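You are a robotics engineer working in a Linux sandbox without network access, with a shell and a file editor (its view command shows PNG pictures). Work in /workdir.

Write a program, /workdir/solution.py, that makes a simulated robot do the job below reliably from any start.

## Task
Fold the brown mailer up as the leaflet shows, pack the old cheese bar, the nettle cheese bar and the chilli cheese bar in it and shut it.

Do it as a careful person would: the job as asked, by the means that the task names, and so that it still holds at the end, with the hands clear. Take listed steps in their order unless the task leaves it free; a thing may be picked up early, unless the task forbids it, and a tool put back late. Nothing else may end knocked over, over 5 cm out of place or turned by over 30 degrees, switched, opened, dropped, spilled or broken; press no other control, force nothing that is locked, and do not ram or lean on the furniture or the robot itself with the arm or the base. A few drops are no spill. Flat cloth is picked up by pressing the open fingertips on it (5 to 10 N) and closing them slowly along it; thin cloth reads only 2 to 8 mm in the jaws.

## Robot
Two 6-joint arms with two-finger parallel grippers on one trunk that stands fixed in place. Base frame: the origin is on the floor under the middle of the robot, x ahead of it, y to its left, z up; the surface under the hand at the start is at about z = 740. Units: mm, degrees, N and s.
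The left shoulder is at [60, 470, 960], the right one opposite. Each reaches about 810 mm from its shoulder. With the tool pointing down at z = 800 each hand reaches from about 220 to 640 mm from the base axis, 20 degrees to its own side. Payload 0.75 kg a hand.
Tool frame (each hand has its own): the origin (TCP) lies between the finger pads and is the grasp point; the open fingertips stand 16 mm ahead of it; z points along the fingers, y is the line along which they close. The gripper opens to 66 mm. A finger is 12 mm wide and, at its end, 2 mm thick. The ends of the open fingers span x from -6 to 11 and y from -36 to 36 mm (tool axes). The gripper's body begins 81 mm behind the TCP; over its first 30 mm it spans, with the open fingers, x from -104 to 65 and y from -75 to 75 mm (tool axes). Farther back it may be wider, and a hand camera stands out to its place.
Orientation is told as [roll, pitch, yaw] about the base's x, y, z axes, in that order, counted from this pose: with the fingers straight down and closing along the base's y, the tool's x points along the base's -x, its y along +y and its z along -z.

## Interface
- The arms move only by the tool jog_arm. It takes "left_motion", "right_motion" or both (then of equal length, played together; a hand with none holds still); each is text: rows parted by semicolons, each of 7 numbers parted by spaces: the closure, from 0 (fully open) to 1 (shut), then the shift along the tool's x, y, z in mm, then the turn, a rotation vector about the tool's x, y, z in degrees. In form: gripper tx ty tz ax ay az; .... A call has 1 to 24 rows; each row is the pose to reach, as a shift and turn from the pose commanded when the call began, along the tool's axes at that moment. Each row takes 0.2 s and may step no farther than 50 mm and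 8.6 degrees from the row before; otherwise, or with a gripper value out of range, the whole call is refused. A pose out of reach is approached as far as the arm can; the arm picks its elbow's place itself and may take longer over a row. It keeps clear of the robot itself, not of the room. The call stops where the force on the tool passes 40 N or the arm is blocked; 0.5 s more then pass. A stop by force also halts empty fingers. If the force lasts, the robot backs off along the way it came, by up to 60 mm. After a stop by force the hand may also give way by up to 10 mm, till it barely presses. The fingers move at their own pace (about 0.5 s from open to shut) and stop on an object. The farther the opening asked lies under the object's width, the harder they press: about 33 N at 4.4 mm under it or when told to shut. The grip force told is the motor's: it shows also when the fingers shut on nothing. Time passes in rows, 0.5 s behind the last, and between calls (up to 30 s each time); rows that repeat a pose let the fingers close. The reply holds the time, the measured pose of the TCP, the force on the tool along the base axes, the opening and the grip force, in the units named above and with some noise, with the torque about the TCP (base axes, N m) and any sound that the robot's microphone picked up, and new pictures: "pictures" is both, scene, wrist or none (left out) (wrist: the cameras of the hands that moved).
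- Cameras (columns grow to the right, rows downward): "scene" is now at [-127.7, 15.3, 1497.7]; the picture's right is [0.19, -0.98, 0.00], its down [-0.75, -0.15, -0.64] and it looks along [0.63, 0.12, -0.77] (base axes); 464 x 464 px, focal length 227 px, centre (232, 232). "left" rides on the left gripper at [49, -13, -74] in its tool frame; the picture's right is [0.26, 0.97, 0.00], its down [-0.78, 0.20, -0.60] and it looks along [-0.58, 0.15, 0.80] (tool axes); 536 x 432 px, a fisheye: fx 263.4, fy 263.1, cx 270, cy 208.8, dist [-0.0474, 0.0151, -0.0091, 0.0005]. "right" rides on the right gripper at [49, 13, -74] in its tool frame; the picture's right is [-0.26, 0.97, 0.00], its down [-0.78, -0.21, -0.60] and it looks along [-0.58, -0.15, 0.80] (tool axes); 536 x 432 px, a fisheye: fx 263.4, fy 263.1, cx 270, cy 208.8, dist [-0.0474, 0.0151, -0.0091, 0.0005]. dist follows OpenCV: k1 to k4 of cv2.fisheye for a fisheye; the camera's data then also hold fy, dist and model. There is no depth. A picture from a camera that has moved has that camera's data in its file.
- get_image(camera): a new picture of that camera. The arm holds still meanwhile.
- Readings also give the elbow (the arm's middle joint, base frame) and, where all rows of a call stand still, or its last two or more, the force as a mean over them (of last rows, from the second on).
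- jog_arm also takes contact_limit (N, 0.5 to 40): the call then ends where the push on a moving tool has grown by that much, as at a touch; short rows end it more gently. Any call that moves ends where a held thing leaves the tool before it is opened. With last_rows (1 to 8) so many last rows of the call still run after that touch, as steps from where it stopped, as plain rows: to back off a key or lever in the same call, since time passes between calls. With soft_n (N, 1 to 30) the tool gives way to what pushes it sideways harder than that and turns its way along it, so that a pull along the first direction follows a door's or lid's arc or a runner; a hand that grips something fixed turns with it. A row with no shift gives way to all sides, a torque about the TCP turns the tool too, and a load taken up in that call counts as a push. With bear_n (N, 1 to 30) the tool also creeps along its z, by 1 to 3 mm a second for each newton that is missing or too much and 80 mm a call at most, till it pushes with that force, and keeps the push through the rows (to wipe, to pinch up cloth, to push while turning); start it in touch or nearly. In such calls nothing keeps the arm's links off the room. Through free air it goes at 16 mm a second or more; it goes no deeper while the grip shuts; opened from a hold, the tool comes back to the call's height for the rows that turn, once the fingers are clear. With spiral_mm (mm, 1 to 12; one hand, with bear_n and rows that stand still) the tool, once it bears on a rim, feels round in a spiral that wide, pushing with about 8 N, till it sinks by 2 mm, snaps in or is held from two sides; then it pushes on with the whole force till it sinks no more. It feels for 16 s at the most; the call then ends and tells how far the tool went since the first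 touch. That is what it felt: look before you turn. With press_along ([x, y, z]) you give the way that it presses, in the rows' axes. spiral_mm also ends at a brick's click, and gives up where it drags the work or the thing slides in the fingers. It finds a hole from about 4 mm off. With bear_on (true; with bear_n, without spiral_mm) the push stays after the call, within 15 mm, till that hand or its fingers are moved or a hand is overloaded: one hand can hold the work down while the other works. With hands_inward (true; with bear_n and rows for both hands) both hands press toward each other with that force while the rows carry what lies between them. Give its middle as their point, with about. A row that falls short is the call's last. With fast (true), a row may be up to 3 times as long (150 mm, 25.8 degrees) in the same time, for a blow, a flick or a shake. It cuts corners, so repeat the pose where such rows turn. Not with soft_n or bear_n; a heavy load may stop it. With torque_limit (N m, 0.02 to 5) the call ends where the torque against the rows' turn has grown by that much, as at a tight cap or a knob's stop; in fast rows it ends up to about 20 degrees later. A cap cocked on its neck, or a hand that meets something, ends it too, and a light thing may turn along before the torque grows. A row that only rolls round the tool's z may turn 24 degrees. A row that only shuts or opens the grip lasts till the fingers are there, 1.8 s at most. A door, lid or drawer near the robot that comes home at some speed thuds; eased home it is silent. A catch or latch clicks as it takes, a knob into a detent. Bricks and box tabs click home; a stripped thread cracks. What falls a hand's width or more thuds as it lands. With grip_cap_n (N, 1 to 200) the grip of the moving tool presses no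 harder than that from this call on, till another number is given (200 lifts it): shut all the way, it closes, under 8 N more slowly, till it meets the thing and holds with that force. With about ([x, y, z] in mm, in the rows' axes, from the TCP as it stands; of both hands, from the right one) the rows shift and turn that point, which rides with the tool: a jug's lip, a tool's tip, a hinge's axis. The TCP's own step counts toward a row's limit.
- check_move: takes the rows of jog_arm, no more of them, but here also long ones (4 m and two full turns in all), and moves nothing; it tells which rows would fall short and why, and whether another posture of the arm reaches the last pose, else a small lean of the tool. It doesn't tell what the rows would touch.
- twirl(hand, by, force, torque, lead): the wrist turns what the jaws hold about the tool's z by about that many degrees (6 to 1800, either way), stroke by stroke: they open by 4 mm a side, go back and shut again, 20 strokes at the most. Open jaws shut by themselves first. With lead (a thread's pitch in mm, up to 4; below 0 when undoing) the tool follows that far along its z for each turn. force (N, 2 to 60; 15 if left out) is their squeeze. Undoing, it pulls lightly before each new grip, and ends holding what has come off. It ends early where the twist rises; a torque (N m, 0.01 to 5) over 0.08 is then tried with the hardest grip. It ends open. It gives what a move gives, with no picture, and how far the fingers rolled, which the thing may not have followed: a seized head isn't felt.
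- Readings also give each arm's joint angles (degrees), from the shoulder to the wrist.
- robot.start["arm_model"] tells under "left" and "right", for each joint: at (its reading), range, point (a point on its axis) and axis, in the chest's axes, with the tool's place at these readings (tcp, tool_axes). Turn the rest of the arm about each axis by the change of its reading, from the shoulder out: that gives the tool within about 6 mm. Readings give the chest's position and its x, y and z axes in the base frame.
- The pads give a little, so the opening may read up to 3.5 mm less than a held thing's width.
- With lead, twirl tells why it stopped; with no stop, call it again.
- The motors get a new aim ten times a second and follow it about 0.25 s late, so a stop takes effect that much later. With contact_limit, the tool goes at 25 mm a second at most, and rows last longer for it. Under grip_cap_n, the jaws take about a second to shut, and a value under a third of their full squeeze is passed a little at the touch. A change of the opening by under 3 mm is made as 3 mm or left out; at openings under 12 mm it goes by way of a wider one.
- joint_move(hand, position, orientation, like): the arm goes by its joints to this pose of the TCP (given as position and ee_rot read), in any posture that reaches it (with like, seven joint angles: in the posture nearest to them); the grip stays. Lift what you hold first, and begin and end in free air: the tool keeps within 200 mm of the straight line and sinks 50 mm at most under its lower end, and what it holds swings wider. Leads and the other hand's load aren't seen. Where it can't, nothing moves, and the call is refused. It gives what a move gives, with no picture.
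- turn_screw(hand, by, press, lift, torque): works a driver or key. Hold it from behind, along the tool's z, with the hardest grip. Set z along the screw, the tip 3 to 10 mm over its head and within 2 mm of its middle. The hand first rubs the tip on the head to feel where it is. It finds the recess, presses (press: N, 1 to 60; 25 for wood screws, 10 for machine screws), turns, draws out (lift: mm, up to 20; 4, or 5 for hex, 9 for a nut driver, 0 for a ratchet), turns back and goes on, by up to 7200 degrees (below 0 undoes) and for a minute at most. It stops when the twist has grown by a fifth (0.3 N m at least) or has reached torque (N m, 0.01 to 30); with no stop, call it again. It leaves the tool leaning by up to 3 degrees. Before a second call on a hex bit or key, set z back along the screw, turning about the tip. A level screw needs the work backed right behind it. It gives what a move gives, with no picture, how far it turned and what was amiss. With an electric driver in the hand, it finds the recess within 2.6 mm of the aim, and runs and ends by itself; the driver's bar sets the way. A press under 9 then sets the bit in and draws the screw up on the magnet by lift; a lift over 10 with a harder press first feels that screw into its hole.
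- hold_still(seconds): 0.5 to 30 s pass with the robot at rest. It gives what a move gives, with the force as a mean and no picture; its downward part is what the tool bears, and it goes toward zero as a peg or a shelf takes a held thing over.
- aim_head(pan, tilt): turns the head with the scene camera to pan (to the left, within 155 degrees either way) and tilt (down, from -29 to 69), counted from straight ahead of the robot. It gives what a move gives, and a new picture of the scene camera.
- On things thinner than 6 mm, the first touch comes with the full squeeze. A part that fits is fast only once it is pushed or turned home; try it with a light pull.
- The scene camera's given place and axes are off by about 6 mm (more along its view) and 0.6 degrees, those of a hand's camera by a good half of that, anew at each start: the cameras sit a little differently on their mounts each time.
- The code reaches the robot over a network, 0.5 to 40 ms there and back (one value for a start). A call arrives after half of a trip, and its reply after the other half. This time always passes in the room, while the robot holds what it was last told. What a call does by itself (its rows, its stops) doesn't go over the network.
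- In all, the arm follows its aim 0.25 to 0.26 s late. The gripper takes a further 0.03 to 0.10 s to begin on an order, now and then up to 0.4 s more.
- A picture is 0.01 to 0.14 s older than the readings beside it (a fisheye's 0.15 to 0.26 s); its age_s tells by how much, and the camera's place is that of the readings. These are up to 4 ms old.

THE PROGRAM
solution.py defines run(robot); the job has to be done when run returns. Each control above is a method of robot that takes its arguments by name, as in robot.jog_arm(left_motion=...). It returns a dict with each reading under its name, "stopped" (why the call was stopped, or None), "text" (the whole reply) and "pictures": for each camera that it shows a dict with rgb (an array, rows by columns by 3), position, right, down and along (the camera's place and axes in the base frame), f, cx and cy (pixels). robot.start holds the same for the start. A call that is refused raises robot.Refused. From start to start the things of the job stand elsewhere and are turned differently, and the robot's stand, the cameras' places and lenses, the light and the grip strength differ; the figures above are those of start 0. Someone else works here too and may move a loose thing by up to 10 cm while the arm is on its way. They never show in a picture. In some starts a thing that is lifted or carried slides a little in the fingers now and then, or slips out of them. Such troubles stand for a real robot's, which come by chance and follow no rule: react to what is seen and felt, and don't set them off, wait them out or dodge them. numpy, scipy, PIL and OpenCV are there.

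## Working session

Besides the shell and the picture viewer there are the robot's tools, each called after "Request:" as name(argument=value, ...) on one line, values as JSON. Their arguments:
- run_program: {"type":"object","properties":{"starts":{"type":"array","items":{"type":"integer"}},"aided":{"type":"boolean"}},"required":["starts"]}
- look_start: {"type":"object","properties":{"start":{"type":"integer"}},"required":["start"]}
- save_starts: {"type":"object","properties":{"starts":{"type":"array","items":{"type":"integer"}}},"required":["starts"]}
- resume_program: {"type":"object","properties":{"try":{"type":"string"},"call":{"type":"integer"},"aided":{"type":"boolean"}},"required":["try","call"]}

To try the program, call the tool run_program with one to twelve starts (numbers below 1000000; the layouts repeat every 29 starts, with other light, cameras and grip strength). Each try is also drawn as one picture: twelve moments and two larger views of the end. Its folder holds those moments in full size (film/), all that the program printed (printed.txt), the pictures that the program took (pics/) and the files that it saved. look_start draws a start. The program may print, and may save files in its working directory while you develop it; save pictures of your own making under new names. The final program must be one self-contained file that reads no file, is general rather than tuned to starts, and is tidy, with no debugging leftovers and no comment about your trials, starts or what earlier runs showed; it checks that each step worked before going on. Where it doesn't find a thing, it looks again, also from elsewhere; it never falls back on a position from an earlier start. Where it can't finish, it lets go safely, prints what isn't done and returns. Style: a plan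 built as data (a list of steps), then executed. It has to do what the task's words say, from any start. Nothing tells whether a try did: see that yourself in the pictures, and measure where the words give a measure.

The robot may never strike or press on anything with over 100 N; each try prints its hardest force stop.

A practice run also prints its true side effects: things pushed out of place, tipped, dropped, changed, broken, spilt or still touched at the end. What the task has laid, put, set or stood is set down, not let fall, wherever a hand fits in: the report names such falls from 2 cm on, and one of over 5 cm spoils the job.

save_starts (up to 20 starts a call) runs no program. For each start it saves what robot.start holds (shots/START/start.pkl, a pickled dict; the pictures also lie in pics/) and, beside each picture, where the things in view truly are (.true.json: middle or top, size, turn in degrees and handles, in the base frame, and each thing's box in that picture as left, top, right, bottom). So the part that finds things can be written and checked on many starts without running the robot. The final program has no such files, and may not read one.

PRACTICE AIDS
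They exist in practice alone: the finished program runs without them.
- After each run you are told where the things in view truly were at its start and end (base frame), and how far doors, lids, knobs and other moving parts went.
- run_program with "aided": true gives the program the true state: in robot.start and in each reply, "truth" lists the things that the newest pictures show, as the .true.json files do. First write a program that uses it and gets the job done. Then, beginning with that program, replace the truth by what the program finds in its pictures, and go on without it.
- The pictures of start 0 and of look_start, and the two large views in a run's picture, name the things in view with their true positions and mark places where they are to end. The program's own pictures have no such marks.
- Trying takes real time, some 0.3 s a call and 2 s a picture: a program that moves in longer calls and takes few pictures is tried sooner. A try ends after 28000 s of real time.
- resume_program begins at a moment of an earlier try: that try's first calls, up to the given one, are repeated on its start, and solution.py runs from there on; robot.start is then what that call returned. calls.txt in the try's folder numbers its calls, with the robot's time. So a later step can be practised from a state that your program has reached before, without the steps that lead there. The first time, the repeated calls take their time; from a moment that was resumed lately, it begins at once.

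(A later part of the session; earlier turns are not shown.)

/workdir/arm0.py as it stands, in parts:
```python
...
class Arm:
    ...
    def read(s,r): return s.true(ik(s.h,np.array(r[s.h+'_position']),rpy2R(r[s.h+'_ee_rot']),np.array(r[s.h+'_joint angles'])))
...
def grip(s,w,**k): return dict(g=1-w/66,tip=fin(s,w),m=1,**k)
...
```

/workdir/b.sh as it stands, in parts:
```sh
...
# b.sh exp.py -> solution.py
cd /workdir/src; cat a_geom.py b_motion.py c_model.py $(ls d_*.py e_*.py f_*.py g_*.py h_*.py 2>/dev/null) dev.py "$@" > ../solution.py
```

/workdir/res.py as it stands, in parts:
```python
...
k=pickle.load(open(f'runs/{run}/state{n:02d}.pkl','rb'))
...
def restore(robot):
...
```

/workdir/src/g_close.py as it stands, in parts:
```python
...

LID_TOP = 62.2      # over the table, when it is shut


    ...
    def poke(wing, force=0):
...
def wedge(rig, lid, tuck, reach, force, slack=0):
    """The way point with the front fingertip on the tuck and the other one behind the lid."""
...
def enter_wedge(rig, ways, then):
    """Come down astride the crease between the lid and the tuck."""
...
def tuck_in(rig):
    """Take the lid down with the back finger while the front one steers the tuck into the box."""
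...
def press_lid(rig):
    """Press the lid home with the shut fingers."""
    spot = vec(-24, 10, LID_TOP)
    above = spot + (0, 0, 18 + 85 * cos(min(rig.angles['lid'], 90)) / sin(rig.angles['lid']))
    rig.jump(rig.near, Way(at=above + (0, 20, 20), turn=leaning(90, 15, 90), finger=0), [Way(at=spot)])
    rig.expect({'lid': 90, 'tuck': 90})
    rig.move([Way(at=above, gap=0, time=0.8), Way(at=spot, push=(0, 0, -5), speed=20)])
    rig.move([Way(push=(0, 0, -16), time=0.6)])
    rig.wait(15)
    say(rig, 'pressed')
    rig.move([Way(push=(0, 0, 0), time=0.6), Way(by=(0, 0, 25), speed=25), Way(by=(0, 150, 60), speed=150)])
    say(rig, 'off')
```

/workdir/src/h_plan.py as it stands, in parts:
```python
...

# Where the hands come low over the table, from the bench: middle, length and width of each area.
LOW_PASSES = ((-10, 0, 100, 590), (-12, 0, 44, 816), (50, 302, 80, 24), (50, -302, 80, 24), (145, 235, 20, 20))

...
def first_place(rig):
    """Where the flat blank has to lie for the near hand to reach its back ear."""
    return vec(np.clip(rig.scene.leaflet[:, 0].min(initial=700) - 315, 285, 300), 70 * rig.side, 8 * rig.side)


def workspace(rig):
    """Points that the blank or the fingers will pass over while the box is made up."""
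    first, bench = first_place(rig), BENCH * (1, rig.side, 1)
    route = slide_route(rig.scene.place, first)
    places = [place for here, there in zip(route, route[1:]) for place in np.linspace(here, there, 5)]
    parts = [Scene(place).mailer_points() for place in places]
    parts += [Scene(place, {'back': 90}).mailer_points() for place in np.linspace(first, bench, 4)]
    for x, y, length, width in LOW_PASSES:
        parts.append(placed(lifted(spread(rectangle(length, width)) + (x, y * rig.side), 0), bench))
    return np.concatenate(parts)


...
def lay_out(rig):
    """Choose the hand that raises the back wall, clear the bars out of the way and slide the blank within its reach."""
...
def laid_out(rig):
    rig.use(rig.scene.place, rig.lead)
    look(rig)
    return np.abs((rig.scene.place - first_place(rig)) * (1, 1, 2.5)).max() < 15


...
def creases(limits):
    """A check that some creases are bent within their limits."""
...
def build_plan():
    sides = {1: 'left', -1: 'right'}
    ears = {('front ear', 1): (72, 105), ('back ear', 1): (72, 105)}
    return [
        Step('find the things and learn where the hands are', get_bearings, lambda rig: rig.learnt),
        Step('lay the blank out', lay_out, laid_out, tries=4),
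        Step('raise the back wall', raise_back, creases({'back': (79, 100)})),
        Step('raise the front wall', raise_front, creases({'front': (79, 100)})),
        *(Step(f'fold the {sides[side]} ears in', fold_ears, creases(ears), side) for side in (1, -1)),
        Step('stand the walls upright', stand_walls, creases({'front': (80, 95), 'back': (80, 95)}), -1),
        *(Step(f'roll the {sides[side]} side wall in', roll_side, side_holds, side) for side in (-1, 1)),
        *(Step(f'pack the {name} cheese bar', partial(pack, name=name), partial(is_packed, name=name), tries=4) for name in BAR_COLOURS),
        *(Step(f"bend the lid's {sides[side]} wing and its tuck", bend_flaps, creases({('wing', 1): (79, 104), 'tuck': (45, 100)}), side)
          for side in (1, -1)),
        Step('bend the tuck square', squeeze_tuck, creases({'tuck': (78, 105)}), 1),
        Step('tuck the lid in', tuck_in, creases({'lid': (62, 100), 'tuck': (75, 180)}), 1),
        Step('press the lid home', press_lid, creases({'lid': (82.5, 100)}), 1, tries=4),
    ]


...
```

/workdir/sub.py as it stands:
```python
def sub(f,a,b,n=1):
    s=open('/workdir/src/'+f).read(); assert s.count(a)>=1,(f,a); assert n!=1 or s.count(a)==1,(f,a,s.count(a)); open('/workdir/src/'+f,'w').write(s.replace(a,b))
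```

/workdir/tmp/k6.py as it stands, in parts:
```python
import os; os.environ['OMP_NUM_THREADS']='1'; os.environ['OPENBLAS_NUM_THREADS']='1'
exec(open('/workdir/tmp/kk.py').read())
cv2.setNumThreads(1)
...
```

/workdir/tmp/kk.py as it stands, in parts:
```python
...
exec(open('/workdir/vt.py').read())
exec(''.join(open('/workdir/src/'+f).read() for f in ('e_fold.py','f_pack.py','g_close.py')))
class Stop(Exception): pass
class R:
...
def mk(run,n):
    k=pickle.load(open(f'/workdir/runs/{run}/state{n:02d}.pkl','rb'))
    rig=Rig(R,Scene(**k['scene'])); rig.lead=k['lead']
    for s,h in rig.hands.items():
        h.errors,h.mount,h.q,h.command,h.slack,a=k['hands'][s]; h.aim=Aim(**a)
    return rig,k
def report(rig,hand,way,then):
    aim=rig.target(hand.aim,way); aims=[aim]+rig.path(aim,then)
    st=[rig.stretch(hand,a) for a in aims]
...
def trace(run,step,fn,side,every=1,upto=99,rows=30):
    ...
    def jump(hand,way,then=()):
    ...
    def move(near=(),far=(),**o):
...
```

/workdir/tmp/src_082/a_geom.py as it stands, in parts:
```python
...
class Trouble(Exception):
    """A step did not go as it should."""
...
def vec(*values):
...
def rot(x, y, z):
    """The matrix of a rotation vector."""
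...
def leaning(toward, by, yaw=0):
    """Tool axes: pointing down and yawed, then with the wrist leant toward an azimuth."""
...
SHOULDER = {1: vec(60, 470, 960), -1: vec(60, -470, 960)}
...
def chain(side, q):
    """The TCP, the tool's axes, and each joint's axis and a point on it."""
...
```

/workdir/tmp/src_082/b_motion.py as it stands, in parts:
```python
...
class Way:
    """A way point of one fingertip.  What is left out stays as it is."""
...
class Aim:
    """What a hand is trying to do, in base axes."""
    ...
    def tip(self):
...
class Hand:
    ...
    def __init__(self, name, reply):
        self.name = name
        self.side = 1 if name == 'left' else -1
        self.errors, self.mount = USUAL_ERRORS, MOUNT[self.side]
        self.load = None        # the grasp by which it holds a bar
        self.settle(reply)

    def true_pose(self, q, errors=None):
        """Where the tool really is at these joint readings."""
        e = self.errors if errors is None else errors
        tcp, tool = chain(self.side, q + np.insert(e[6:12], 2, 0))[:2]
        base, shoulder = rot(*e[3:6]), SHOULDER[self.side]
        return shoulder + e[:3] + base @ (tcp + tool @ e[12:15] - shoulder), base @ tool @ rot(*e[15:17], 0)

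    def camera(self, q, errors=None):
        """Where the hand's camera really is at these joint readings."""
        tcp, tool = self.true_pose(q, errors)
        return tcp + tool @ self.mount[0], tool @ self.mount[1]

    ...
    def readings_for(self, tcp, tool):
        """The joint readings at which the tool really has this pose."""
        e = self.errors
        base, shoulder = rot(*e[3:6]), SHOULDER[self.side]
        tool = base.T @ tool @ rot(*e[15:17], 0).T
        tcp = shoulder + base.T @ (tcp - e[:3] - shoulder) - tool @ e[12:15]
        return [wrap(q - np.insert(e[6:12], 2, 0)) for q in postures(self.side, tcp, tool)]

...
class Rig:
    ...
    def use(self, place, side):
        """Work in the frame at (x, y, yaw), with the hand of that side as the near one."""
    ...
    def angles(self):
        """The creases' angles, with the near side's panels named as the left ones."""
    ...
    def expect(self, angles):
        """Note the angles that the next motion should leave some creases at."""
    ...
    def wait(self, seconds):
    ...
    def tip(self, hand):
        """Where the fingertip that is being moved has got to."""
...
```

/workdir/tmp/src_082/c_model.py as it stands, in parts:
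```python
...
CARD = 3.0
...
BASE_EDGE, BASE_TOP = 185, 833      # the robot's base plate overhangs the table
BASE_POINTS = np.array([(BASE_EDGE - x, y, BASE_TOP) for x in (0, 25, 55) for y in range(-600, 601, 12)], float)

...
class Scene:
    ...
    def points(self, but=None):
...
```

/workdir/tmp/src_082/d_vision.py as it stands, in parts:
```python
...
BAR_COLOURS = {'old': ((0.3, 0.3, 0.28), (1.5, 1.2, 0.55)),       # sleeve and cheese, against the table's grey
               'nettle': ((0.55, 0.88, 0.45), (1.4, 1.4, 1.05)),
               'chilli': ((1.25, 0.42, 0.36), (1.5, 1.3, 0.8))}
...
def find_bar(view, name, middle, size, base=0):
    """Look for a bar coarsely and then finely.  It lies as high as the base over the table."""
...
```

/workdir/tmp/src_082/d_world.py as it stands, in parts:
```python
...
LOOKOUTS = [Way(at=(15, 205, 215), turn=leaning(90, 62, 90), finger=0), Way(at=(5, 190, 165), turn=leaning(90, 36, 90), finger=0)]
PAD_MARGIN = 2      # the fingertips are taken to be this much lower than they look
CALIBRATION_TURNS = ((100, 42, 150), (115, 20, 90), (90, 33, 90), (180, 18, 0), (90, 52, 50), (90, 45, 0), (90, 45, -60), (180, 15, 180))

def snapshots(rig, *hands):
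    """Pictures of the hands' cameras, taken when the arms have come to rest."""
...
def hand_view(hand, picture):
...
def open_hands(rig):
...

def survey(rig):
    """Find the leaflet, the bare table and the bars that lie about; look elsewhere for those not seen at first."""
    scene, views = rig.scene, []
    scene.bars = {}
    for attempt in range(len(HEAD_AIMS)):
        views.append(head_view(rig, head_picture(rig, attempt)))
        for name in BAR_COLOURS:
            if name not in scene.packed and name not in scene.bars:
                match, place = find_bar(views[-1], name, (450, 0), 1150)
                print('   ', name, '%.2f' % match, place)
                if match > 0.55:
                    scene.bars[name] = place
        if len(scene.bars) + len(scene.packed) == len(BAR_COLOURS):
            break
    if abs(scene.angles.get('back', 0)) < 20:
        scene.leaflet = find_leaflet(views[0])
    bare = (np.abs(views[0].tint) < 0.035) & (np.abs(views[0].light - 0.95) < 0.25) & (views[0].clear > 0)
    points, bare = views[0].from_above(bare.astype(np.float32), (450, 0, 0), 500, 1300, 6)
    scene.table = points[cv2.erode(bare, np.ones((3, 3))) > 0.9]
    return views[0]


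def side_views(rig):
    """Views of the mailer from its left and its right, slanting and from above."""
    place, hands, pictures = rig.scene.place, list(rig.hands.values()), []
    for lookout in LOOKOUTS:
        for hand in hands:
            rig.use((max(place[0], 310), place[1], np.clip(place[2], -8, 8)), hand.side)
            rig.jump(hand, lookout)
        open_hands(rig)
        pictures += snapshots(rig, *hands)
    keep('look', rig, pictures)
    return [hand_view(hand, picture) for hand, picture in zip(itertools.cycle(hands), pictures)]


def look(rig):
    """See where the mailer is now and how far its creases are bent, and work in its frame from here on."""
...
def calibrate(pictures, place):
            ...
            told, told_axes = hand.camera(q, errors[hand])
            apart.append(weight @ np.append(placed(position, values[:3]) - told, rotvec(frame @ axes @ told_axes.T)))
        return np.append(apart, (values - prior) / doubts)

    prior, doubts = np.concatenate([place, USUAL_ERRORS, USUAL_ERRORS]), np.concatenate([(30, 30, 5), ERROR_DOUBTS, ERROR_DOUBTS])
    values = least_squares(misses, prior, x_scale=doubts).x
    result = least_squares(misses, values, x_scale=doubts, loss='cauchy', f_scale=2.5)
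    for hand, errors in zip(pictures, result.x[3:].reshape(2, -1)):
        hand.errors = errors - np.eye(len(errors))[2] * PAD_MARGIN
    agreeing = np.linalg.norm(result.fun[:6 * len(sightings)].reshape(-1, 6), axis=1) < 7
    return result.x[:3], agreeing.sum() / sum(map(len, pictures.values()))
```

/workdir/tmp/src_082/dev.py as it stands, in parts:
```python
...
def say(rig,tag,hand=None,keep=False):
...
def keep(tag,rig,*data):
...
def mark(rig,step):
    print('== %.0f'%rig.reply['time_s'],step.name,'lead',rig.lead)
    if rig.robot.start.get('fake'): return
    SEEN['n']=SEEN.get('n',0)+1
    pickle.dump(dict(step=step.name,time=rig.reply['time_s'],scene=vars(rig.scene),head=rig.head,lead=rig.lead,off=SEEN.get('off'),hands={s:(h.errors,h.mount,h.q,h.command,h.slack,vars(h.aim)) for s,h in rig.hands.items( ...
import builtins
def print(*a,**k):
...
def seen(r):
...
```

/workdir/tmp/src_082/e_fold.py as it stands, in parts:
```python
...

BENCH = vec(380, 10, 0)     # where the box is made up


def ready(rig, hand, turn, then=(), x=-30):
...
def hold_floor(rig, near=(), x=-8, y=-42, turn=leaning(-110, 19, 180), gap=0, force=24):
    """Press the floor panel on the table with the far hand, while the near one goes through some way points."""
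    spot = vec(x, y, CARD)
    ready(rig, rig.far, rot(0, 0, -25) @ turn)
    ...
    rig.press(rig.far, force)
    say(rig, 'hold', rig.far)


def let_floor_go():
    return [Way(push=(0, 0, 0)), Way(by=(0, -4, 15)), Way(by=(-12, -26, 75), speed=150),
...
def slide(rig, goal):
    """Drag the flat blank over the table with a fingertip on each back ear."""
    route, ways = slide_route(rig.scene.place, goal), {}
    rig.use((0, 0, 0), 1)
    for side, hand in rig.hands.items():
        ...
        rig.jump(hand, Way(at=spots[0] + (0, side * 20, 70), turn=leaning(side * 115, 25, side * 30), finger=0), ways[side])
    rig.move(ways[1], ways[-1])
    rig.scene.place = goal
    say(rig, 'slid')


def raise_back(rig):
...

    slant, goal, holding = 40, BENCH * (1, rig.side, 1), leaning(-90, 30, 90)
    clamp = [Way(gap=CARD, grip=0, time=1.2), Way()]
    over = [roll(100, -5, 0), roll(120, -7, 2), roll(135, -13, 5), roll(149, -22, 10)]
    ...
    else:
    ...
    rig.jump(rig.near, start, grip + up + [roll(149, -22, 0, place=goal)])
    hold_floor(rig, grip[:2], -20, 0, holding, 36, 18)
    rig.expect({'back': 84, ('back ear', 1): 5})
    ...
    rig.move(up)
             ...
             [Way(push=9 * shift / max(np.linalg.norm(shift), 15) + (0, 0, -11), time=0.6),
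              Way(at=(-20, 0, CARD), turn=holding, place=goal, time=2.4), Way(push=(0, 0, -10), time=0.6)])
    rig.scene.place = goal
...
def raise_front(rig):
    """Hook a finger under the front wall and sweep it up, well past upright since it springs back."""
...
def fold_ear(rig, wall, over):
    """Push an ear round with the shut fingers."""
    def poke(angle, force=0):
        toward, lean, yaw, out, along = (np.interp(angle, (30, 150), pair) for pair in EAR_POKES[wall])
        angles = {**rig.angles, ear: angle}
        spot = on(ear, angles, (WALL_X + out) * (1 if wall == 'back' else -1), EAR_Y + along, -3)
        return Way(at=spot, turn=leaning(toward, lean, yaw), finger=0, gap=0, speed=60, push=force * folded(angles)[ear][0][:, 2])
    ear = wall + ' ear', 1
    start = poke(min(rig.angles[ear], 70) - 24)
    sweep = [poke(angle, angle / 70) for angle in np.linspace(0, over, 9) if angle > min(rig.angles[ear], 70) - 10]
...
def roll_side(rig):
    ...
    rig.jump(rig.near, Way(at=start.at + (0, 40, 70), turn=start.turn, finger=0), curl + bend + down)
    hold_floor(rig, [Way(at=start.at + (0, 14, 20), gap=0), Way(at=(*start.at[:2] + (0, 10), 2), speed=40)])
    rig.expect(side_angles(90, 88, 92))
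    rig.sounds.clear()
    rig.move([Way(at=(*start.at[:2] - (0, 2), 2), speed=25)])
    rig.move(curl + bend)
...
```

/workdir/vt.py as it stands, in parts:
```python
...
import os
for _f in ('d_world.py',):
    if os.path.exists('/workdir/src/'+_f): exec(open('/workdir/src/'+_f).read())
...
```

```bash
cd /workdir && cp -r src tmp/src_082b && cat > tmp/e83.py <<'E'
from sub import sub
# fingertip height apart from the camera calibration
sub('b_motion.py',"""        self.load = None        # the grasp by which it holds a bar
""","""        self.drop = 2.0         # its fingertips are taken to be this much lower than its camera tells
        self.load = None        # the grasp by which it holds a bar
""")
sub('b_motion.py','''    def true_pose(self, q, errors=None):
        """Where the tool really is at these joint readings."""
        e = self.errors if errors is None else errors
        tcp, tool = chain(self.side, q + np.insert(e[6:12], 2, 0))[:2]
        base, shoulder = rot(*e[3:6]), SHOULDER[self.side]
        return shoulder + e[:3] + base @ (tcp + tool @ e[12:15] - shoulder), base @ tool @ rot(*e[15:17], 0)

    def camera(self, q, errors=None):
        """Where the hand's camera really is at these joint readings."""
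        tcp, tool = self.true_pose(q, errors)
''','''    def pose_with(self, q, errors):
        """The tool's pose at these joint readings, for an arm with these errors."""
        tcp, tool = chain(self.side, q + np.insert(errors[6:12], 2, 0))[:2]
        base, shoulder = rot(*errors[3:6]), SHOULDER[self.side]
        return shoulder + errors[:3] + base @ (tcp + tool @ errors[12:15] - shoulder), base @ tool @ rot(*errors[15:17], 0)

    def true_pose(self, q):
        """Where the tool really is at these joint readings."""
        tcp, tool = self.pose_with(q, self.errors)
        return tcp - (0, 0, self.drop), tool

    def camera(self, q, errors=None):
        """Where the hand's camera really is at these joint readings."""
        tcp, tool = self.pose_with(q, self.errors if errors is None else errors)
''')
sub('b_motion.py',"tcp = shoulder + base.T @ (tcp - e[:3] - shoulder) - tool @ e[12:15]","tcp = shoulder + base.T @ (tcp + (0, 0, self.drop) - e[:3] - shoulder) - tool @ e[12:15]")
sub('d_world.py',"PAD_MARGIN = 2      # the fingertips are taken to be this much lower than they look\n","")
sub('d_world.py',"hand.errors = errors - np.eye(len(errors))[2] * PAD_MARGIN","hand.errors = errors")
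sub('e_fold.py','''    """Drag the flat blank over the table with a fingertip on each back ear."""''','''    """Drag the flat blank over the table with a fingertip on each back ear; the touch tells the fingertips' true height."""''')
sub('e_fold.py',"""    rig.move(ways[1], ways[-1])
""","""    rig.move(ways[1][:3] + [Way()], ways[-1][:3] + [Way()])
    for hand in rig.hands.values():
        hand.drop = np.clip(hand.drop + rig.tip(hand)[2] - TOUCH_HEIGHT, -2, 6)
    print('   drop', [round(hand.drop, 1) for hand in rig.hands.values()])
    rig.move(ways[1][3:], ways[-1][3:])
""")
sub('e_fold.py',"""BENCH = vec(380, 10, 0)     # where the box is made up
""","""BENCH = vec(380, 10, 0)     # where the box is made up
TOUCH_HEIGHT = CARD - 0.7   # of a fingertip that presses on the flat card
""")
sub('e_fold.py',"Way(at=(*start.at[:2] + (0, 10), 2), speed=40)","Way(at=(*start.at[:2] + (0, 10), 3), speed=40)")
sub('e_fold.py',"rig.move([Way(at=(*start.at[:2] - (0, 2), 2), speed=25)])","rig.move([Way(at=(*start.at[:2] - (0, 2), 3.5), speed=25)])")
# holding
sub('e_fold.py',"""    say(rig, 'hold', rig.far)
""","""    say(rig, 'hold', rig.far)
    if rig.tip(rig.far)[2] > CARD + 9:
        raise Trouble('the holding fingers did not get down on the floor panel')
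""")
sub('e_fold.py',"""    slant, goal, holding = 40, BENCH * (1, rig.side, 1), leaning(-90, 30, 90)
""","""    if rig.angles['back'] < 25 and not within_reach(rig):
        lay_out(rig)
        laid_out(rig)
    slant, goal, holding = 40, BENCH * (1, rig.side, 1), leaning(-90, 30, 90)
    x = np.clip(279 - rig.scene.place[0], -20, -4)      # keeps the holding hand off the robot's base
""")
sub('e_fold.py',"hold_floor(rig, grip[:2], -20, 0, holding, 36, 18)","hold_floor(rig, grip[:2], x, 0, holding, 36, 18)")
sub('e_fold.py',"Way(at=(-20, 0, CARD), turn=holding, place=goal, time=2.4)","Way(at=(x, 0, CARD), turn=holding, place=goal, time=2.4)")
sub('h_plan.py',"""    return vec(np.clip(rig.scene.leaflet[:, 0].min(initial=700) - 315, 285, 300), 70 * rig.side, 8 * rig.side)
""","""    return vec(np.clip(rig.scene.leaflet[:, 0].min(initial=700) - 310, 290, 300), 70 * rig.side, 8 * rig.side)


def within_reach(rig, margin=22):
    return np.abs((rig.scene.place - first_place(rig)) * (1, 1, 2.5)).max() < margin and rig.scene.place[0] > 282
""")
sub('h_plan.py',"    return np.abs((rig.scene.place - first_place(rig)) * (1, 1, 2.5)).max() < 15\n","    return within_reach(rig, 15)\n")
# ears: come at the ear square to its face
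sub('e_fold.py',"    def poke(angle, force=0):\n        toward","    def poke(angle, force=0, off=3):\n        toward")
sub('e_fold.py',"EAR_Y + along, -3)","EAR_Y + along, -off)")
sub('e_fold.py',"start = poke(min(rig.angles[ear], 70) - 24)","start = poke(min(rig.angles[ear], 70), off=30)")
# the lid hides what lies behind it
sub('h_plan.py',"""# Where the hands come low over the table, from the bench: middle, length and width of each area.
LOW_PASSES = ((-10, 0, 100, 590), (-12, 0, 44, 816), (50, 302, 80, 24), (50, -302, 80, 24), (145, 235, 20, 20))""",
"""# Where the hands come low over the table and what the open lid hides, from the bench: middle, length and width of each area.
KEPT_CLEAR = ((-10, 0, 100, 590), (-12, 0, 44, 816), (50, 302, 80, 24), (50, -302, 80, 24), (145, 235, 20, 20), (190, 0, 260, 400))""")
sub('h_plan.py',"in LOW_PASSES:","in KEPT_CLEAR:")
sub('c_model.py',"for x in (0, 25, 55) for y","for x in (-6, 20, 50) for y")
sub('d_world.py',"""CALIBRATION_TURNS =""","""LID_LOOKOUT = Way(at=(95, 150, 150), turn=leaning(50, 30, 50), finger=0)
SEARCH_POSTS = [Way(at=(x, y, 190), turn=leaning(90, 10, yaw), finger=0)
                for x, y, yaw in ((420, 330, 0), (400, 350, 180), (480, 290, -70), (420, 400, 90))]
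CALIBRATION_TURNS =""")
sub('d_world.py',"""    scene.table = points[cv2.erode(bare, np.ones((3, 3))) > 0.9]
    return views[0]
""",'''    scene.table = points[cv2.erode(bare, np.ones((3, 3))) > 0.9]
    for post, side in itertools.product(SEARCH_POSTS, (1, -1)):
        if missing_bars(scene):
            rig.use((0, 0, 0), side)
            rig.jump(rig.near, post)
            open_hands(rig)
            picture, = snapshots(rig, rig.near)
            keep('search', rig, picture, rig.near.name)
            note_bars(scene, hand_view(rig.near, picture), (450, side * 310), 540, 0.62)
    return views[0]
''')
sub('d_world.py',"""        for name in BAR_COLOURS:
            if name not in scene.packed and name not in scene.bars:
                match, place = find_bar(views[-1], name, (450, 0), 1150)
                print('   ', name, '%.2f' % match, place)
                if match > 0.55:
                    scene.bars[name] = place
        if len(scene.bars) + len(scene.packed) == len(BAR_COLOURS):
            break
""","""        note_bars(scene, views[-1], (450, 0), 1150, 0.55)
        if not missing_bars(scene):
            break
""")
sub('d_world.py','''def survey(rig):
    """Find the leaflet, the bare table and the bars that lie about; look elsewhere for those not seen at first."""''','''def missing_bars(scene):
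    return [name for name in BAR_COLOURS if name not in scene.packed and name not in scene.bars]


def note_bars(scene, view, middle, size, least):
    """Look for the missing bars in a square of the table."""
    for name in missing_bars(scene):
        match, place = find_bar(view, name, middle, size)
        print('   ', name, '%.2f' % match, place)
        if match > least and all(np.linalg.norm((place - other)[:2]) > 30 for other in scene.bars.values()):
            scene.bars[name] = place


def survey(rig):
    """Find the leaflet, the bare table and the bars that lie about; turn the head, then use the hands' cameras, for those not seen."""''')
sub('d_world.py',"    for lookout in LOOKOUTS:\n","    for lookout in LOOKOUTS + [LID_LOOKOUT] * bool(rig.scene.angles.get('lid', 0) > 60):\n")
sub('g_close.py',"""    spot = vec(-24, 10, LID_TOP)
    above""","""    if rig.angles['lid'] > SHUT:
        return
    spot = vec(-24, 10, LID_TOP)
    above""")
sub('g_close.py','''    """Press the lid home with the shut fingers."""''','''    """Press the lid home with the shut fingers if it has sprung up again."""''')
sub('g_close.py',"LID_TOP = 62.2      # over the table, when it is shut\n","SHUT = 86.5         # the lid's crease is bent at least so far when the lid is home\nLID_TOP = 62.2      # over the table, when it is shut\n")
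sub('h_plan.py',"creases({'lid': (82.5, 100)}), 1, tries=4","creases({'lid': (SHUT, 100)}), 1, tries=8")
sub('dev.py',"hands={s:(h.errors","drop={s:h.drop for s,h in rig.hands.items()},hands={s:(h.errors")
E
python3 tmp/e83.py && python3 - <<'E'
s=open('res.py').read()
s=s.replace("h.aim=Aim(**a)\n","h.aim=Aim(**a)\n        if 'drop' in k: h.drop=k['drop'][s]\n        else: h.errors=h.errors+np.eye(17)[2]*2\n")
open('res.py','w').write(s)
for f in ('tmp/kk.py',):
    s=open(f).read()
    s=s.replace("h.aim=Aim(**a)\n","h.aim=Aim(**a)\n        if 'drop' in k: h.drop=k['drop'][s]\n        else: h.errors=h.errors+np.eye(17)[2]*2\n")
    open(f,'w').write(s)
E
./b.sh; cat dry2.py
```

```text
"""dry run of the whole plan on saved layouts, vision replaced by truth: python3 dry2.py [starts]"""
import sys, pickle, json, time, numpy as np, io, contextlib
G={'DRY':1}; exec(open('solution.py').read(),G); globals().update({k:v for k,v in G.items() if not k.startswith('__')})
def shot(s):
    r=pickle.load(open(f'/workdir/shots/{s}/start.pkl','rb')); T={}
    for cam in ('scene','left','right'):
        t=json.load(open(f'/workdir/shots/{s}/pics/000_{cam}.true.json')); T.update({x['name']:x for x in (t['things'] if isinstance(t,dict) else t)})
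    return r,T
LOW=[]
class Fake:
    class Refused(Exception): pass
    def __init__(s,start):
        s.start,s.T=shot(start); s.t=0; s.start['fake']=True; s.q={n:np.array(s.start[n+'_joint angles']) for n in ('left','right')}; s.rig=None; s.worst={}; s.step=''; s.calls=0; s.log=[]
    def reply(s):
        s.calls+=1; r={'stopped':None,'time_s':s.t,'pictures':{},'fake':True,'heard':'click'}
        for n,sd_ in (('left',1),('right',-1)):
            p,R=chain(sd_,s.q[n])[:2]; r.update({n+'_position':p.tolist(),n+'_ee_rot':Rotation.from_matrix(R@DOWN).as_euler('xyz',degrees=True).tolist(),n+'_joint angles':s.q[n].tolist(),n+'_opening':s.rig.hands[sd_].aim.gap,n+'_wrist_force':[0,0,0],n+'_finger_force':0})
        return r
    def note(s,k,v,lim):
        if v<lim: s.worst[s.step,k]=min(s.worst.get((s.step,k),99),v)
    def check(s,h,tcp,tool,gap,jump):
        sc=s.rig.scene; o=s.rig.hands[-h.side].aim; far=np.array([[0,0,0.]])
        t=clearance(tcp,tool,gap,far)
        for k,P,lim in [('leaf',sc.leaflet,10),('base',BASE_POINTS,6)]+[(n,placed(BAR_POINTS,b),3) for n,b in sc.bars.items() if np.linalg.norm(tcp[:2]-b[:2])>25]+([('box',sc.mailer_points(),5),('hand',outline_points(o.tcp,o.tool),15)] if jump else []):
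            c=clearance(tcp,tool,gap,P,bool(h.load) and jump)
            if c<t: s.note(k+'J'*jump,c,lim)
        s.note('table',t,4); LOW.append((s.step,sc.place,s.rig.lead,tcp,tool,gap))
    def joint_move(s,hand,position,orientation,like):
        h=s.rig.hands[1 if hand=='left' else -1]; q0=s.q[hand]; q1=np.array(like)
        for t in np.linspace(0,1,5)[1:]: s.check(h,*h.true_pose(q0+(q1-q0)*t),h.aim.gap,True)
        s.t+=.8+np.abs(q1-q0).max()/60; s.q[hand]=q1; return s.reply()
    def jog_arm(s,**k):
        for n in ('left','right'):
            if n+'_motion' in k:
                rows=np.array([[float(x) for x in r.split()] for r in k[n+'_motion'].split(';')]); d=np.diff(np.vstack([np.zeros(7),rows]),axis=0)
                st=[np.linalg.norm(rotvec(rot(*a[4:]).T@rot(*b[4:]))) for a,b in zip(np.vstack([np.zeros(7),rows]),rows)]
                s.note('STEP',50-np.linalg.norm(d[:,1:4],axis=1).max(),0); s.note('TURN',8.6-max(st),0)
                s.q[n]=s.rig.hands[1 if n=='left' else -1].q
        s.t+=len(rows)*.2+.5; return s.reply()
    def hold_still(s,seconds): s.t+=seconds; return s.reply()
_init=Rig.__init__; _follow=Hand.follow
def init(self,robot,scene): _init(self,robot,scene); robot.rig=self
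def follow(h,aim):
    r=_follow(h,aim); fake.n=getattr(fake,'n',0)+1
    if fake.n%3==0: fake.check(h,aim.tcp,aim.tool,aim.gap,False); fake.note('reach',603-Rig.stretch(h,aim),0); fake.note('limit',room(h.q),2)
    return r
Rig.__init__=init; Hand.follow=follow
def survey_(rig):
    for side in (1,-1): park(rig,side)
    sc=rig.scene
    if sc.place is None:
        T=fake.T; m=T['brown mailer']; sc.place=vec(*m['centre'][:2],m['yaw']+90); sc.bars={n:vec(*T[n+' cheese bar']['centre'][:2],T[n+' cheese bar']['yaw']) for n in BAR_COLOURS}
        sc.leaflet=find_leaflet(View(fake.start['pictures']['scene'])); sc.table=np.array([(x,y,740.) for x in range(250,700,6) for y in range(-450,490,6)])
def look_(rig):
    side=rig.side; side_views(rig); rig.scene.before={}; rig.use(rig.scene.place,side); return [None]
def learn(rig): rig.learnt=True
def mark_(rig,step): fake.step=step.name[:22]; fake.log.append('%s@%.0f'%(step.name[:12],fake.t))
G['spot_in_box']=lambda rig,name: vec(0,0) if name in rig.scene.packed else None
G.update(survey=survey_,find_things=survey_,look=look_,learn_arms=learn,snapshots=lambda rig,*h:[None]*len(h),hand_view=lambda h,p:None,find_bar=lambda v,n,mid,size,base=0:(1,vec(*mid)),say=lambda *a,**k:None,foot=lambda *a:None,mark=mark_)
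for st in map(int,sys.argv[1:] or range(29)):
    fake=Fake(st); t=time.time(); out=io.StringIO()
    with contextlib.redirect_stdout(out): G['run'](fake)
    L=[l.strip() for l in out.getvalue().split('\n') if l and not l.startswith('    in box') and 'None' not in l]
    print(st,'lead',fake.rig.lead,'t%.0f c%d cpu%.0f'%(fake.t,fake.calls,time.time()-t),' | '.join(L)[:400],'\n     ',' '.join('%s/%s:%.0f'%(a[:14],b,v) for (a,b),v in fake.worst.items()),flush=True)
pickle.dump(LOW,open('tmp/low.pkl','wb'))
```

```bash
cd /workdir && export OMP_NUM_THREADS=1 OPENBLAS_NUM_THREADS=1; (timeout 560 python3 dry2.py $(seq 0 14) > tmp/dryA.txt 2>&1 &) ; timeout 560 python3 dry2.py $(seq 15 28) > tmp/dryB.txt 2>&1; sleep 15; cat tmp/dryA.txt tmp/dryB.txt | sed 's/drop \[[^]]*\] | //; s/moved //g; s/  */ /g' | cut -c1-260
```

```text
0 lead 1 t1006 c539 cpu7 nettle [460. 440. -33.7] | chilli [ 560. -260. -9.4] | done 
 raise the fron/base:2
1 lead 1 t1024 c551 cpu7 nettle [520. 360. -41.9] | chilli [ 560. -260. -9.4] | done 
 raise the fron/base:2
2 lead 1 t1018 c548 cpu7 old [460. 440. -33.7] | chilli [ 480. -380. -19.4] | done 
 raise the fron/base:2
3 lead -1 t1050 c567 cpu9 old [560. 260. 9.4] | nettle [440. 440. -33.9] | chilli [ 480. -380. 40.6] | done 
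 raise the fron/base:2
4 lead -1 t1048 c565 cpu9 old [440. 440. -33.9] | nettle [560. 260. 9.4] | chilli [ 480. -380. 40.6] | done 
 raise the fron/base:2
5 lead 1 t1051 c569 cpu9 old [500. 380. -40.2] | nettle [580. 440. -33.] | chilli [ 480. -380. -19.4] | done 
 raise the fron/base:2
6 lead 1 t1028 c552 cpu7 old [480. 380. -40.6] | nettle [580. 300. -46.3] | done 
 raise the fron/base:2
7 lead 1 t1034 c557 cpu7 old [560. 320. -45.] | chilli [ 480. -380. -19.4] | done 
 raise the fron/base:2
8 lead 1 t1004 c538 cpu7 old [540. 320. -45.5] | chilli [ 480. -380. -19.4] | done 
 raise the fron/base:2
9 lead -1 t1072 c583 cpu9 old [480. 380. -40.6] | nettle [560. 260. 9.4] | chilli [ 480. -380. 40.6] | done 
 raise the fron/base:2
10 lead -1 t1052 c569 cpu9 old [440. 440. -33.9] | nettle [520. 340. -44.] | chilli [ 480. -380. 40.6] | done 
 raise the fron/base:2
11 lead -1 t995 c533 cpu5 old [440. 440. -33.9] | done 
 raise the fron/base:2
12 lead -1 t1012 c544 cpu7 old [480. 380. -40.6] | nettle [560. 260. 9.4] | done 
 raise the fron/base:2
13 lead -1 t990 c529 cpu6 chilli [ 480. -380. 40.6] | done 
 raise the fron/base:2
14 lead 1 t1023 c548 cpu7 old [460. 440. 26.3] | chilli [ 500. -360. 42.4] | done 
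 raise the fron/base:2
15 lead -1 t1050 c567 cpu9 old [440. 440. -33.9] | nettle [540. 300. -47.5] | chilli [ 480. -380. 40.6] | done 
 raise the fron/base:2
16 lead 1 t1046 c563 cpu9 old [460. 440. -33.7] | nettle [540. 320. -45.5] | chilli [ 480. -380. -19.4] | done 
 raise the fron/base:2
17 lead 1 t1065 c578 cpu10 old [460. 440. -33.7] | nettle [560. 300. -46.9] | chilli [ 480. -380. -19.4] | done 
 raise the fron/base:2
18 lead 1 t1024 c548 cpu8 old [540. 320. -45.5] | nettle [460. 440. -33.7] | done 
 raise the fron/base:2
19 lead 1 t1061 c573 cpu9 old [460. 440. -33.7] | nettle [560. 300. -46.9] | chilli [ 480. -400. -21.7] | done 
 raise the fron/base:2
20 lead -1 t1027 c552 cpu8 nettle [480. 380. -40.6] | chilli [ 480. -380. 40.6] | done 
 raise the fron/base:2
21 lead -1 t1017 c547 cpu7 old [440. 440. -33.9] | chilli [ 480. -380. 40.6] | done 
 raise the fron/base:2
22 lead 1 t992 c530 cpu6 chilli [ 560. -260. -9.4] | done 
 raise the fron/base:2
23 lead -1 t1021 c549 cpu7 old [560. 260. 9.4] | chilli [ 480. -380. 40.6] | done 
 raise the fron/base:2
24 lead -1 t1049 c569 cpu9 old [440. 440. -33.9] | nettle [520. 340. -44.] | chilli [ 480. -400. -21.7] | done 
 raise the fron/base:2
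25 lead -1 t1047 c566 cpu9 old [480. 380. -40.6] | nettle [560. 260. 9.4] | chilli [ 480. -400. -21.7] | done 
 raise the fron/base:2
26 lead 1 t1022 c550 cpu7 old [540. 320. -45.5] | chilli [ 480. -380. -19.4] | done 
 raise the fron/base:2
27 lead -1 t1014 c544 cpu7 nettle [440. 440. -33.9] | chilli [ 480. -380. 40.6] | done 
 raise the fron/base:2
28 lead -1 t989 c527 cpu5 chilli [ 540. -320. 45.5] | done 
 raise the fron/base:2
```

```bash
cd /workdir && cat > tmp/k7.py <<'E'
exec(open('/workdir/tmp/kk.py').read())
trace('082_start15','raise the front wall',lambda rig:(rig.scene.angles.update({'front':13}),raise_front(rig)),0,upto=2,rows=14)
E
python3 tmp/k7.py | cut -c1-110 | grep -v "base 50"; for d in runs/082_*; do grep -B1 -m1 "raise the front" $d/log.txt | head -1 | cut -c1-22 | tr '\n' ' '; grep -A7 -m1 "raise the front" $d/log.txt | grep -E "over" | cut -c1-80; done
```

```text
082_start15 raise the front wall 4 [364.65 -10.     5.81]
 move 1 right
    1 [-126.   35.   41.] base 11 other 50 table 50 [ 67.  30.   0. 100. -16.  41. 159.] str 430
    2 [-126.   35.   26.] base 8 other 50 table 50 [ 67.  32.   0. 101. -17.  38. 159.] str 429
    3 [-126.   35.   20.] base 8 other 50 table 50 [ 67.  33.   0. 101. -17.  38. 160.] str 429
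    4 [-125.   35.   14.] base 5 other 50 table 50 [ 67.  33.   0. 101. -18.  37. 160.] str 429
    5 [-124.   35.    7.] base 0 other 50 table 50 [ 67.  34.   0. 101. -18.  36. 160.] str 429
    6 [-123.   35.    1.] base 0 other 50 table 50 [ 67.  35.   0. 101. -18.  35. 160.] str 430
 move 1 left
    10 [ 22. -51.  52.] base 49 other 17 table 50 [ 59.  36.   0.  91. -23.  36. -98.] str 464
    11 [ 25. -44.  32.] base 45 other 7 table 50 [ 59.  39.   0.  88. -24.  34. -97.] str 471
    12 [ 28. -36.  12.] base 42 other 1 table 50 [ 59.  43.   0.  86. -24.  33. -96.] str 479
    13 [ 28. -36.   8.] base 40 other 2 table 50 [ 59.  43.   0.  86. -25.  33. -96.] str 479
    14 [ 28. -36.   3.] base 39 other 4 table 50 [ 59.  44.   0.  86. -25.  32. -95.] str 479
344 LOOK 373,-8,2 d0.5 397 over -19,35,30 e-3,-1,2 F-11,8,12 op46 Lfe=-13 M369,-1 y3 z741 t0 Rfe=-13 Ro
308 LOOK 365,-10,6 d-1 362 over -19,35,30 e-2,-1,3 F-11,8,13 op46 Lfe=-14 Rfe=-14 f=142
336 LOOK 368,9,-5 d0.1 388 over -19,35,30 e2,-2,4 F-10,6,12 op45 Lfe=-9 Lo=-0 M366,4 y-7 z741 t0 Rfe=-9
331 LOOK 366,-10,7 d0. 385 over -19,35,30 e-2,-2,3 F-11,6,10 op45 Lfe=-15 Rfe=-15 f=142
299 LOOK 367,-9,4 d1.0 353 over -19,35,30 e-3,-2,2 F-12,7,13 op46 Lfe=-14 M365,-9 y5 z741 t0 Rfe=-14 f=
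364 LOOK 370,-10,4 d0. 417 over -19,35,30 e-4,-3,2 F-11,8,12 op46 Lfe=-13 M372,-6 y4 z741 t0 Rfe=-13 f=
273 LOOK 369,-10,5 d0. 328 over -19,35,30 e-4,-2,3 F-13,8,10 op46 Lfe=-13 Rfe=-13 f=142
348 LOOK 375,-7,1 d-1. 401 over -19,35,30 e-4,-2,2 F-13,10,12 op46 Lfe=-14 Rfe=-14 f=142
410 LOOK 283,41,-0 d-2 310 LOOK 367,13,-6 d0. 364 over -19,35,30 e-1,-2,3 F-10,7,13 op46 Lfe=-13 Rfe=-13 f=142
334 LOOK 366,-10,6 d-0 388 over -19,35,30 e-1,-1,3 F-11,6,12 op46 Lfe=-15 Rfe=-15 f=143
268 LOOK 373,8,-2 d-0. 321 over -19,35,30 e-4,-3,3 F-10,7,11 op46 Lfe=-12 Rfe=-12 f=141Traceback (most recent call last):
  File "/workdir/tmp/k7.py", line 2, in <module>
    trace('082_start15','raise the front wall',lambda rig:(rig.scene.angles.update({'front':13}),raise_front(rig)),0,upto=2,rows=14)
    ~~~~~^^^^^^^^^^^^^^^^^^^^^^^^^^^^^^^^^^^^^^^^^^^^^^^^^^^^^^^^^^^^^^^^^^^^^^^^^^^^^^^^^^^^^^^^^^^^^^^^^^^^^^^^^^^^^^^^^^^^^^^^^^^
  File "<string>", line 49, in trace
  File "/workdir/tmp/k7.py", line 2, in <lambda>
    trace('082_start15','raise the front wall',lambda rig:(rig.scene.angles.update({'front':13}),raise_front(rig)),0,upto=2,rows=14)
                                                                                                 ~~~~~~~~~~~^^^^^
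  File "<string>", line 161, in raise_front
  File "<string>", line 20, in hold_floor
Trouble: the holding fingers did not get down on the floor panel
```

```bash
cd /workdir && cat dry3.py; for d in runs/082_* runs/078_*; do echo -n "${d:5} "; grep LOOK $d/log.txt | awk '{print $3}' | tail -n +5 | tr '\n' ' ' | sed 's/\([0-9]*\),\(-\?[0-9]*\),\(-\?[0-9]*\)/\1/g'; echo; done
```

```text
"""kinematic margins of the steps under scattered places and arm errors: python3 dry3.py N [step words]"""
import sys, pickle, glob, collections, io, contextlib, copy
src=open('dry2.py').read(); exec(src[:src.index('for st in map')])
N=int(sys.argv[1]); words=sys.argv[2:]; rng=np.random.default_rng(1); E=np.load('tmp/errors.npy')
Fake.check=lambda *a:None
def swing(rig,hand,q,splits=3):
    hand.q,hand.command,hand.slack=q,chain(hand.side,q)[:2],np.zeros(7); hand.aim=Aim(*hand.true_pose(q),gap=hand.aim.gap,grip=hand.aim.grip); fake.q[hand.name]=q; rig.reply=fake.reply()
Rig.swing=swing; Rig.route=lambda rig,h,q:[q]
ROOM=[]
def follow(h,aim):
    q0=h.q; r=_follow(h,aim); ROOM.append((room(h.q),605-Rig.stretch(h,aim),-np.abs(h.q-q0).max())); return r
Hand.follow=follow
import traceback
_jump=Rig.jump; WHY=[]
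def jump(rig,hand,way,then=()):
    try: return _jump(rig,hand,way,then)
    except Trouble:
        aim=rig.target(hand.aim,way); aims=[aim]+rig.path(aim,then); st=[rig.stretch(hand,a) for a in aims]; options=[hand.readings_for(a.tcp,a.tool) for a in aims]
        out='/'.join(f.name for f in traceback.extract_stack()[-3:-1])+' st%.0f@%d/%d'%(max(st),np.argmax(st),len(st)); rs=[]
        if all(options):
            for start in options[0]:
                track=[start]
                for c in options[1:]: track.append(track[-1]+wrap(nearest(c,track[-1])-track[-1]))
                r=[room(q) for q in track]; i=int(np.argmin(r)); rs.append((r[i],' room%.0f@%d %s'%(r[i],i,np.round(np.delete(track[i],2)))))
            out+=max(rs)[1]
        WHY.append(out); raise
Rig.jump=jump
states={}
for f in sorted(glob.glob('runs/078_start1/state*.pkl')):
    k=pickle.load(open(f,'rb')); states.setdefault(k['step'],k)
for step in build_plan()[2:]:
    if words and not any(w in step.name for w in words) or step.name not in states: continue
    k=states[step.name]; bad=[]; worst=np.full(3,999.)
    for i in range(N):
        fake=Fake(1); rig=Rig(fake,Scene(**copy.deepcopy(k['scene']))); rig.lead=rng.choice((1,-1))
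        mid=vec(298,69,7) if 'back wall' in step.name else vec(372,6,-3) if 'raise' in step.name or 'ears' in step.name else vec(384,4,-3)
        rig.scene.place=(mid+rng.uniform(-1,1,3)*((12,12,6) if 'back wall' in step.name else (20,18,10)))*(1,rig.lead,rig.lead); p=rig.scene.place.copy()
        for h in rig.hands.values(): h.errors=E.mean(0)+1.2*E.std(0)*rng.normal(size=17)
        out=io.StringIO(); ROOM.clear()
        with contextlib.redirect_stdout(out): attempt(rig,step,step.action)
        t=[l for l in out.getvalue().split('\n') if l.startswith(step.name)]
        if t: bad.append('%s %s'%(np.round(p),WHY.pop() if WHY else t[0][len(step.name)+6:]))
        elif ROOM: worst=np.minimum(worst,np.min(ROOM,0))
    print(step.name,'bad %d/%d'%(len(bad),N),'room,reach,rate',worst,*['\n    '+b for b in bad[:5]],flush=True)
082_start14 300 297 298 373 374 375 374 374 374 374 378 379 388 388 388 388 390 390 390 391 392 
082_start15 295 365 366 366 366 371 371 371 374 376 379 379 380 379 379 379 
082_start16 292 293 368 368 372 372 372 372 372 373 374 375 
082_start17 305 366 368 368 368 369 369 369 370 375 376 381 381 381 381 382 383 384 385 384 
082_start18 299 367 367 368 368 373 373 373 373 378 378 384 384 384 384 384 
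082_start21 287 297 299 370 371 371 371 377 379 378 379 382 383 388 389 389 389 389 390 391 392 392 392 
082_start23 369 374 373 373 373 373 373 381 382 389 389 389 389 391 391 392 392 391 
082_start24 300 301 375 376 376 376 381 381 381 384 385 390 390 390 390 390 392 393 393 396 396 
082_start25 281 283 285 284 283 
082_start26 301 367 368 368 367 371 371 371 378 378 385 385 385 385 385 385 385 386 387 388 389 
082_start27 299 300 366 368 368 368 369 369 369 373 373 380 381 380 380 380 381 
082_start28 373 374 374 374 374 374 375 377 377 382 382 382 382 384 385 386 387 387 387 387 387 
078_start1 374 375 375 375 376 376 375 381 382 387 387 387 387 388 389 389 390 390 
078_start10 297 298 369 371 371 371 372 372 372 376 377 380 381 381 380 382 383 383 383 383 383 
078_start13 377 379 378 378 383 383 383 389 391 396 396 396 396 396 398 398 399 400 401 
078_start2 299 299 299 299 
078_start4 374 302 302 368 371 372 372 375 375 375 382 383 387 387 388 388 389 389 391 391 391 391 
078_start5 298 300 374 375 375 375 378 378 378 383 384 417 402 403 
078_start6 297 371 376 379 378 378 378 378 380 381 386 387 387 387 388 389 389 389 389 
078_start8 297 365 367 366 365 366 366 367 368 369 373 374 374 374 375 376 380 383 383 
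078_start9 280 294 295 368 369 369 368 369 369 369 375 377 380 380 381 381 381 383 383 383 383 383 
```

```bash
cd /workdir && python3 - <<'E'
from sub import sub
sub('e_fold.py',"BENCH = vec(380, 10, 0) ","BENCH = vec(383, 10, 0) ")
E
./b.sh; export OMP_NUM_THREADS=1; timeout 500 python3 dry3.py 60 "back wall" ears | cut -c1-200
cat > src/x1.py <<'E'
def squeeze_tuck(rig):
    lid = rig.angles['lid']
    over = [wedge(rig, lid, 122, 36, 4, 6), wedge(rig, lid, 130, 36, 4), wedge(rig, lid, 139, 36, 4)]
    rig.expect({'tuck': 82, 'lid': lid})
    enter_wedge(rig, [wedge(rig, lid + 2, 65, 36, 0, 28), wedge(rig, lid + 1, 90, 36, 2, 28), wedge(rig, lid, 110, 36, 4, 22)], over)
    rig.move(over)
    say(rig, 'over')
    rig.wait(8)
    rig.move([wedge(rig, lid, 125, 36, 0, 14), wedge(rig, lid, 95, 36, 0, 28), Way(by=(0, 10, 45)), Way(by=(0, 120, 0), speed=150)])
    say(rig, 'off')
def run(robot):
    rig=restore(robot); rig.use(rig.scene.place,1)
    squeeze_tuck(rig); look(rig); tuck_in(rig); look(rig)
    for i in range(3):
        rig.use(rig.scene.place,1); rig.scene.angles['lid']=min(rig.scene.angles['lid'],86); press_lid(rig); look(rig)
    rig.wait(30); look(rig)
E
grep -n "^==" runs/082_start28/log.txt | cat -n | tail -8; python3 res.py 082_start28 15 1 "bend the tuck square" x1.py
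```

```text
raise the back wall bad 0/60 room,reach,rate [  2.6  77.3 -14.3]
fold the left ears in bad 0/60 room,reach,rate [  3.8 111.6 -11.4]
fold the right ears in bad 0/60 room,reach,rate [  8.9  85.7 -14.7]
    13	115:== 902 bend the lid's left wing and its tuck lead 1
    14	125:== 994 bend the lid's right wing and its tuck lead 1
    15	132:== 1064 bend the tuck square lead 1
    16	137:== 1097 tuck the lid in lead 1
    17	143:== 1135 press the lid home lead 1
    18	147:== 1172 press the lid home lead 1
    19	151:== 1208 press the lid home lead 1
    20	155:== 1245 press the lid home lead 1
082_start28 bend the tuck square call 690
```

Request:
resume_program(try="runs/082_start28", call=690, aided=true)

```text
start 28: the program ran to its end; ended at 1320 s after 143 calls; force stops 0; side effects: none; picture: runs/083_start28/film.png
truly, at the start (base frame, mm): brown mailer middle [326.0, 60.0, 741.0], turned -104.0 degrees; old cheese bar middle [480.0, 418.0, 749.0], turned -174.0 degrees; brown mailer inside top [330.0, 59.0, 743.0], turned -104.0 degrees; nettle cheese bar middle [326.0, 435.0, 749.0], turned 44.0 degrees; chilli cheese bar middle [524.0, -285.0, 749.0], turned -145.0 degrees; brown mailer left inner wall middle [375.0, 252.0, 741.0], turned to 0.0 degrees (shut 90.0, open 0.0); brown mailer left wall top middle [367.0, 220.0, 741.0], turned to 0.0 degrees (shut 90.0, open 0.0); brown mailer left outer wall middle [359.0, 189.0, 741.0], turned to -0.0 degrees (shut 90.0, open 0.0); brown mailer left front ear middle [273.0, 203.0, 741.0], turned to -0.0 degrees (shut 90.0, open 0.0); brown mailer right outer wall middle [294.0, -69.0, 741.0], turned to -0.0 degrees (shut 90.0, open 0.0); brown mailer right front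 ear middle [211.0, -41.0, 741.0], turned to -0.0 degrees (shut 90.0, open 0.0); brown mailer front wall middle [241.0, 81.0, 741.0], turned to 0.0 degrees (shut 90.0, open 0.0); brown mailer right wall top middle [286.0, -101.0, 741.0], turned to 0.0 degrees (shut 90.0, open 0.0); brown mailer right inner wall middle [278.0, -133.0, 741.0], turned to 0.0 degrees (shut 90.0, open 0.0); brown mailer right back ear middle [380.0, -84.0, 741.0], turned to 0.0 degrees (shut 90.0, open 0.0); brown mailer left back ear middle [442.0, 160.0, 741.0], turned to 0.0 degrees (shut 90.0, open 0.0)
truly, at the end (base frame, mm): brown mailer right wall top middle [374.0, -94.0, 801.0], turned to 87.3 degrees (shut 90.0, open 0.0); brown mailer left wall top middle [385.0, 106.0, 801.0], turned to 87.9 degrees (shut 90.0, open 0.0); brown mailer right lid wing middle [371.0, -84.0, 788.0], turned to 92.2 degrees (shut 90.0, open 0.0); brown mailer left lid wing middle [382.0, 98.0, 788.0], turned to 92.0 degrees (shut 90.0, open 0.0); brown mailer right outer wall middle [374.0, -97.0, 771.0], turned to 89.5 degrees (shut 90.0, open 0.0); brown mailer left outer wall middle [385.0, 110.0, 771.0], turned to 89.5 degrees (shut 90.0, open 0.0); brown mailer right inner wall middle [374.0, -90.0, 772.0], turned to 92.0 degrees (shut 90.0, open 0.0); brown mailer left inner wall middle [385.0, 103.0, 772.0], turned to 91.4 degrees (shut 90.0, open 0.0); brown mailer lid middle [381.0, 6.0, 809.0], turned to 80.2 degrees (shut 90.0, open 0.0); brown mailer back wall middle [438.0, 3.0, 771.0], turned to 90.8 degrees (shut 90.0, open 0.0); brown mailer tuck flap middle [324.0, 9.0, 792.0], turned to 97.7 degrees (shut 90.0, open 0.0); brown mailer front wall middle [320.0, 10.0, 771.0],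 turned to 89.4 degrees (shut 90.0, open 0.0); leaflet middle [764.0, 83.0, 873.0], turned -96.0 degrees
truly, parts that move: brown mailer left inner wall turns from 90 (shut) to 0 (open) degrees: 0 at the start, 0 to 104.8 on the way, 91.4 at the end; brown mailer left wall top turns from 90 (shut) to 0 (open) degrees: 0 at the start, -0.2 to 99.4 on the way, 87.9 at the end; brown mailer left outer wall turns from 90 (shut) to 0 (open) degrees: -0 at the start, -0.1 to 90.4 on the way, 89.5 at the end; brown mailer left front ear turns from 90 (shut) to 0 (open) degrees: -0 at the start, -19.9 to 142.8 on the way, 89.5 at the end; brown mailer right outer wall turns from 90 (shut) to 0 (open) degrees: -0 at the start, -0.1 to 90.7 on the way, 89.5 at the end; brown mailer right front ear turns from 90 (shut) to 0 (open) degrees: -0 at the start, -19.9 to 147 on the way, 89.5 at the end; brown mailer front wall turns from 90 (shut) to 0 (open) degrees: 0 at the start, 0 to 143.5 on the way, 89.4 at the end; brown mailer right wall top turns from 90 (shut) to 0 (open) degrees: 0 at the start, -0.2 to 97.5 on the way, 87.3 at the end
```

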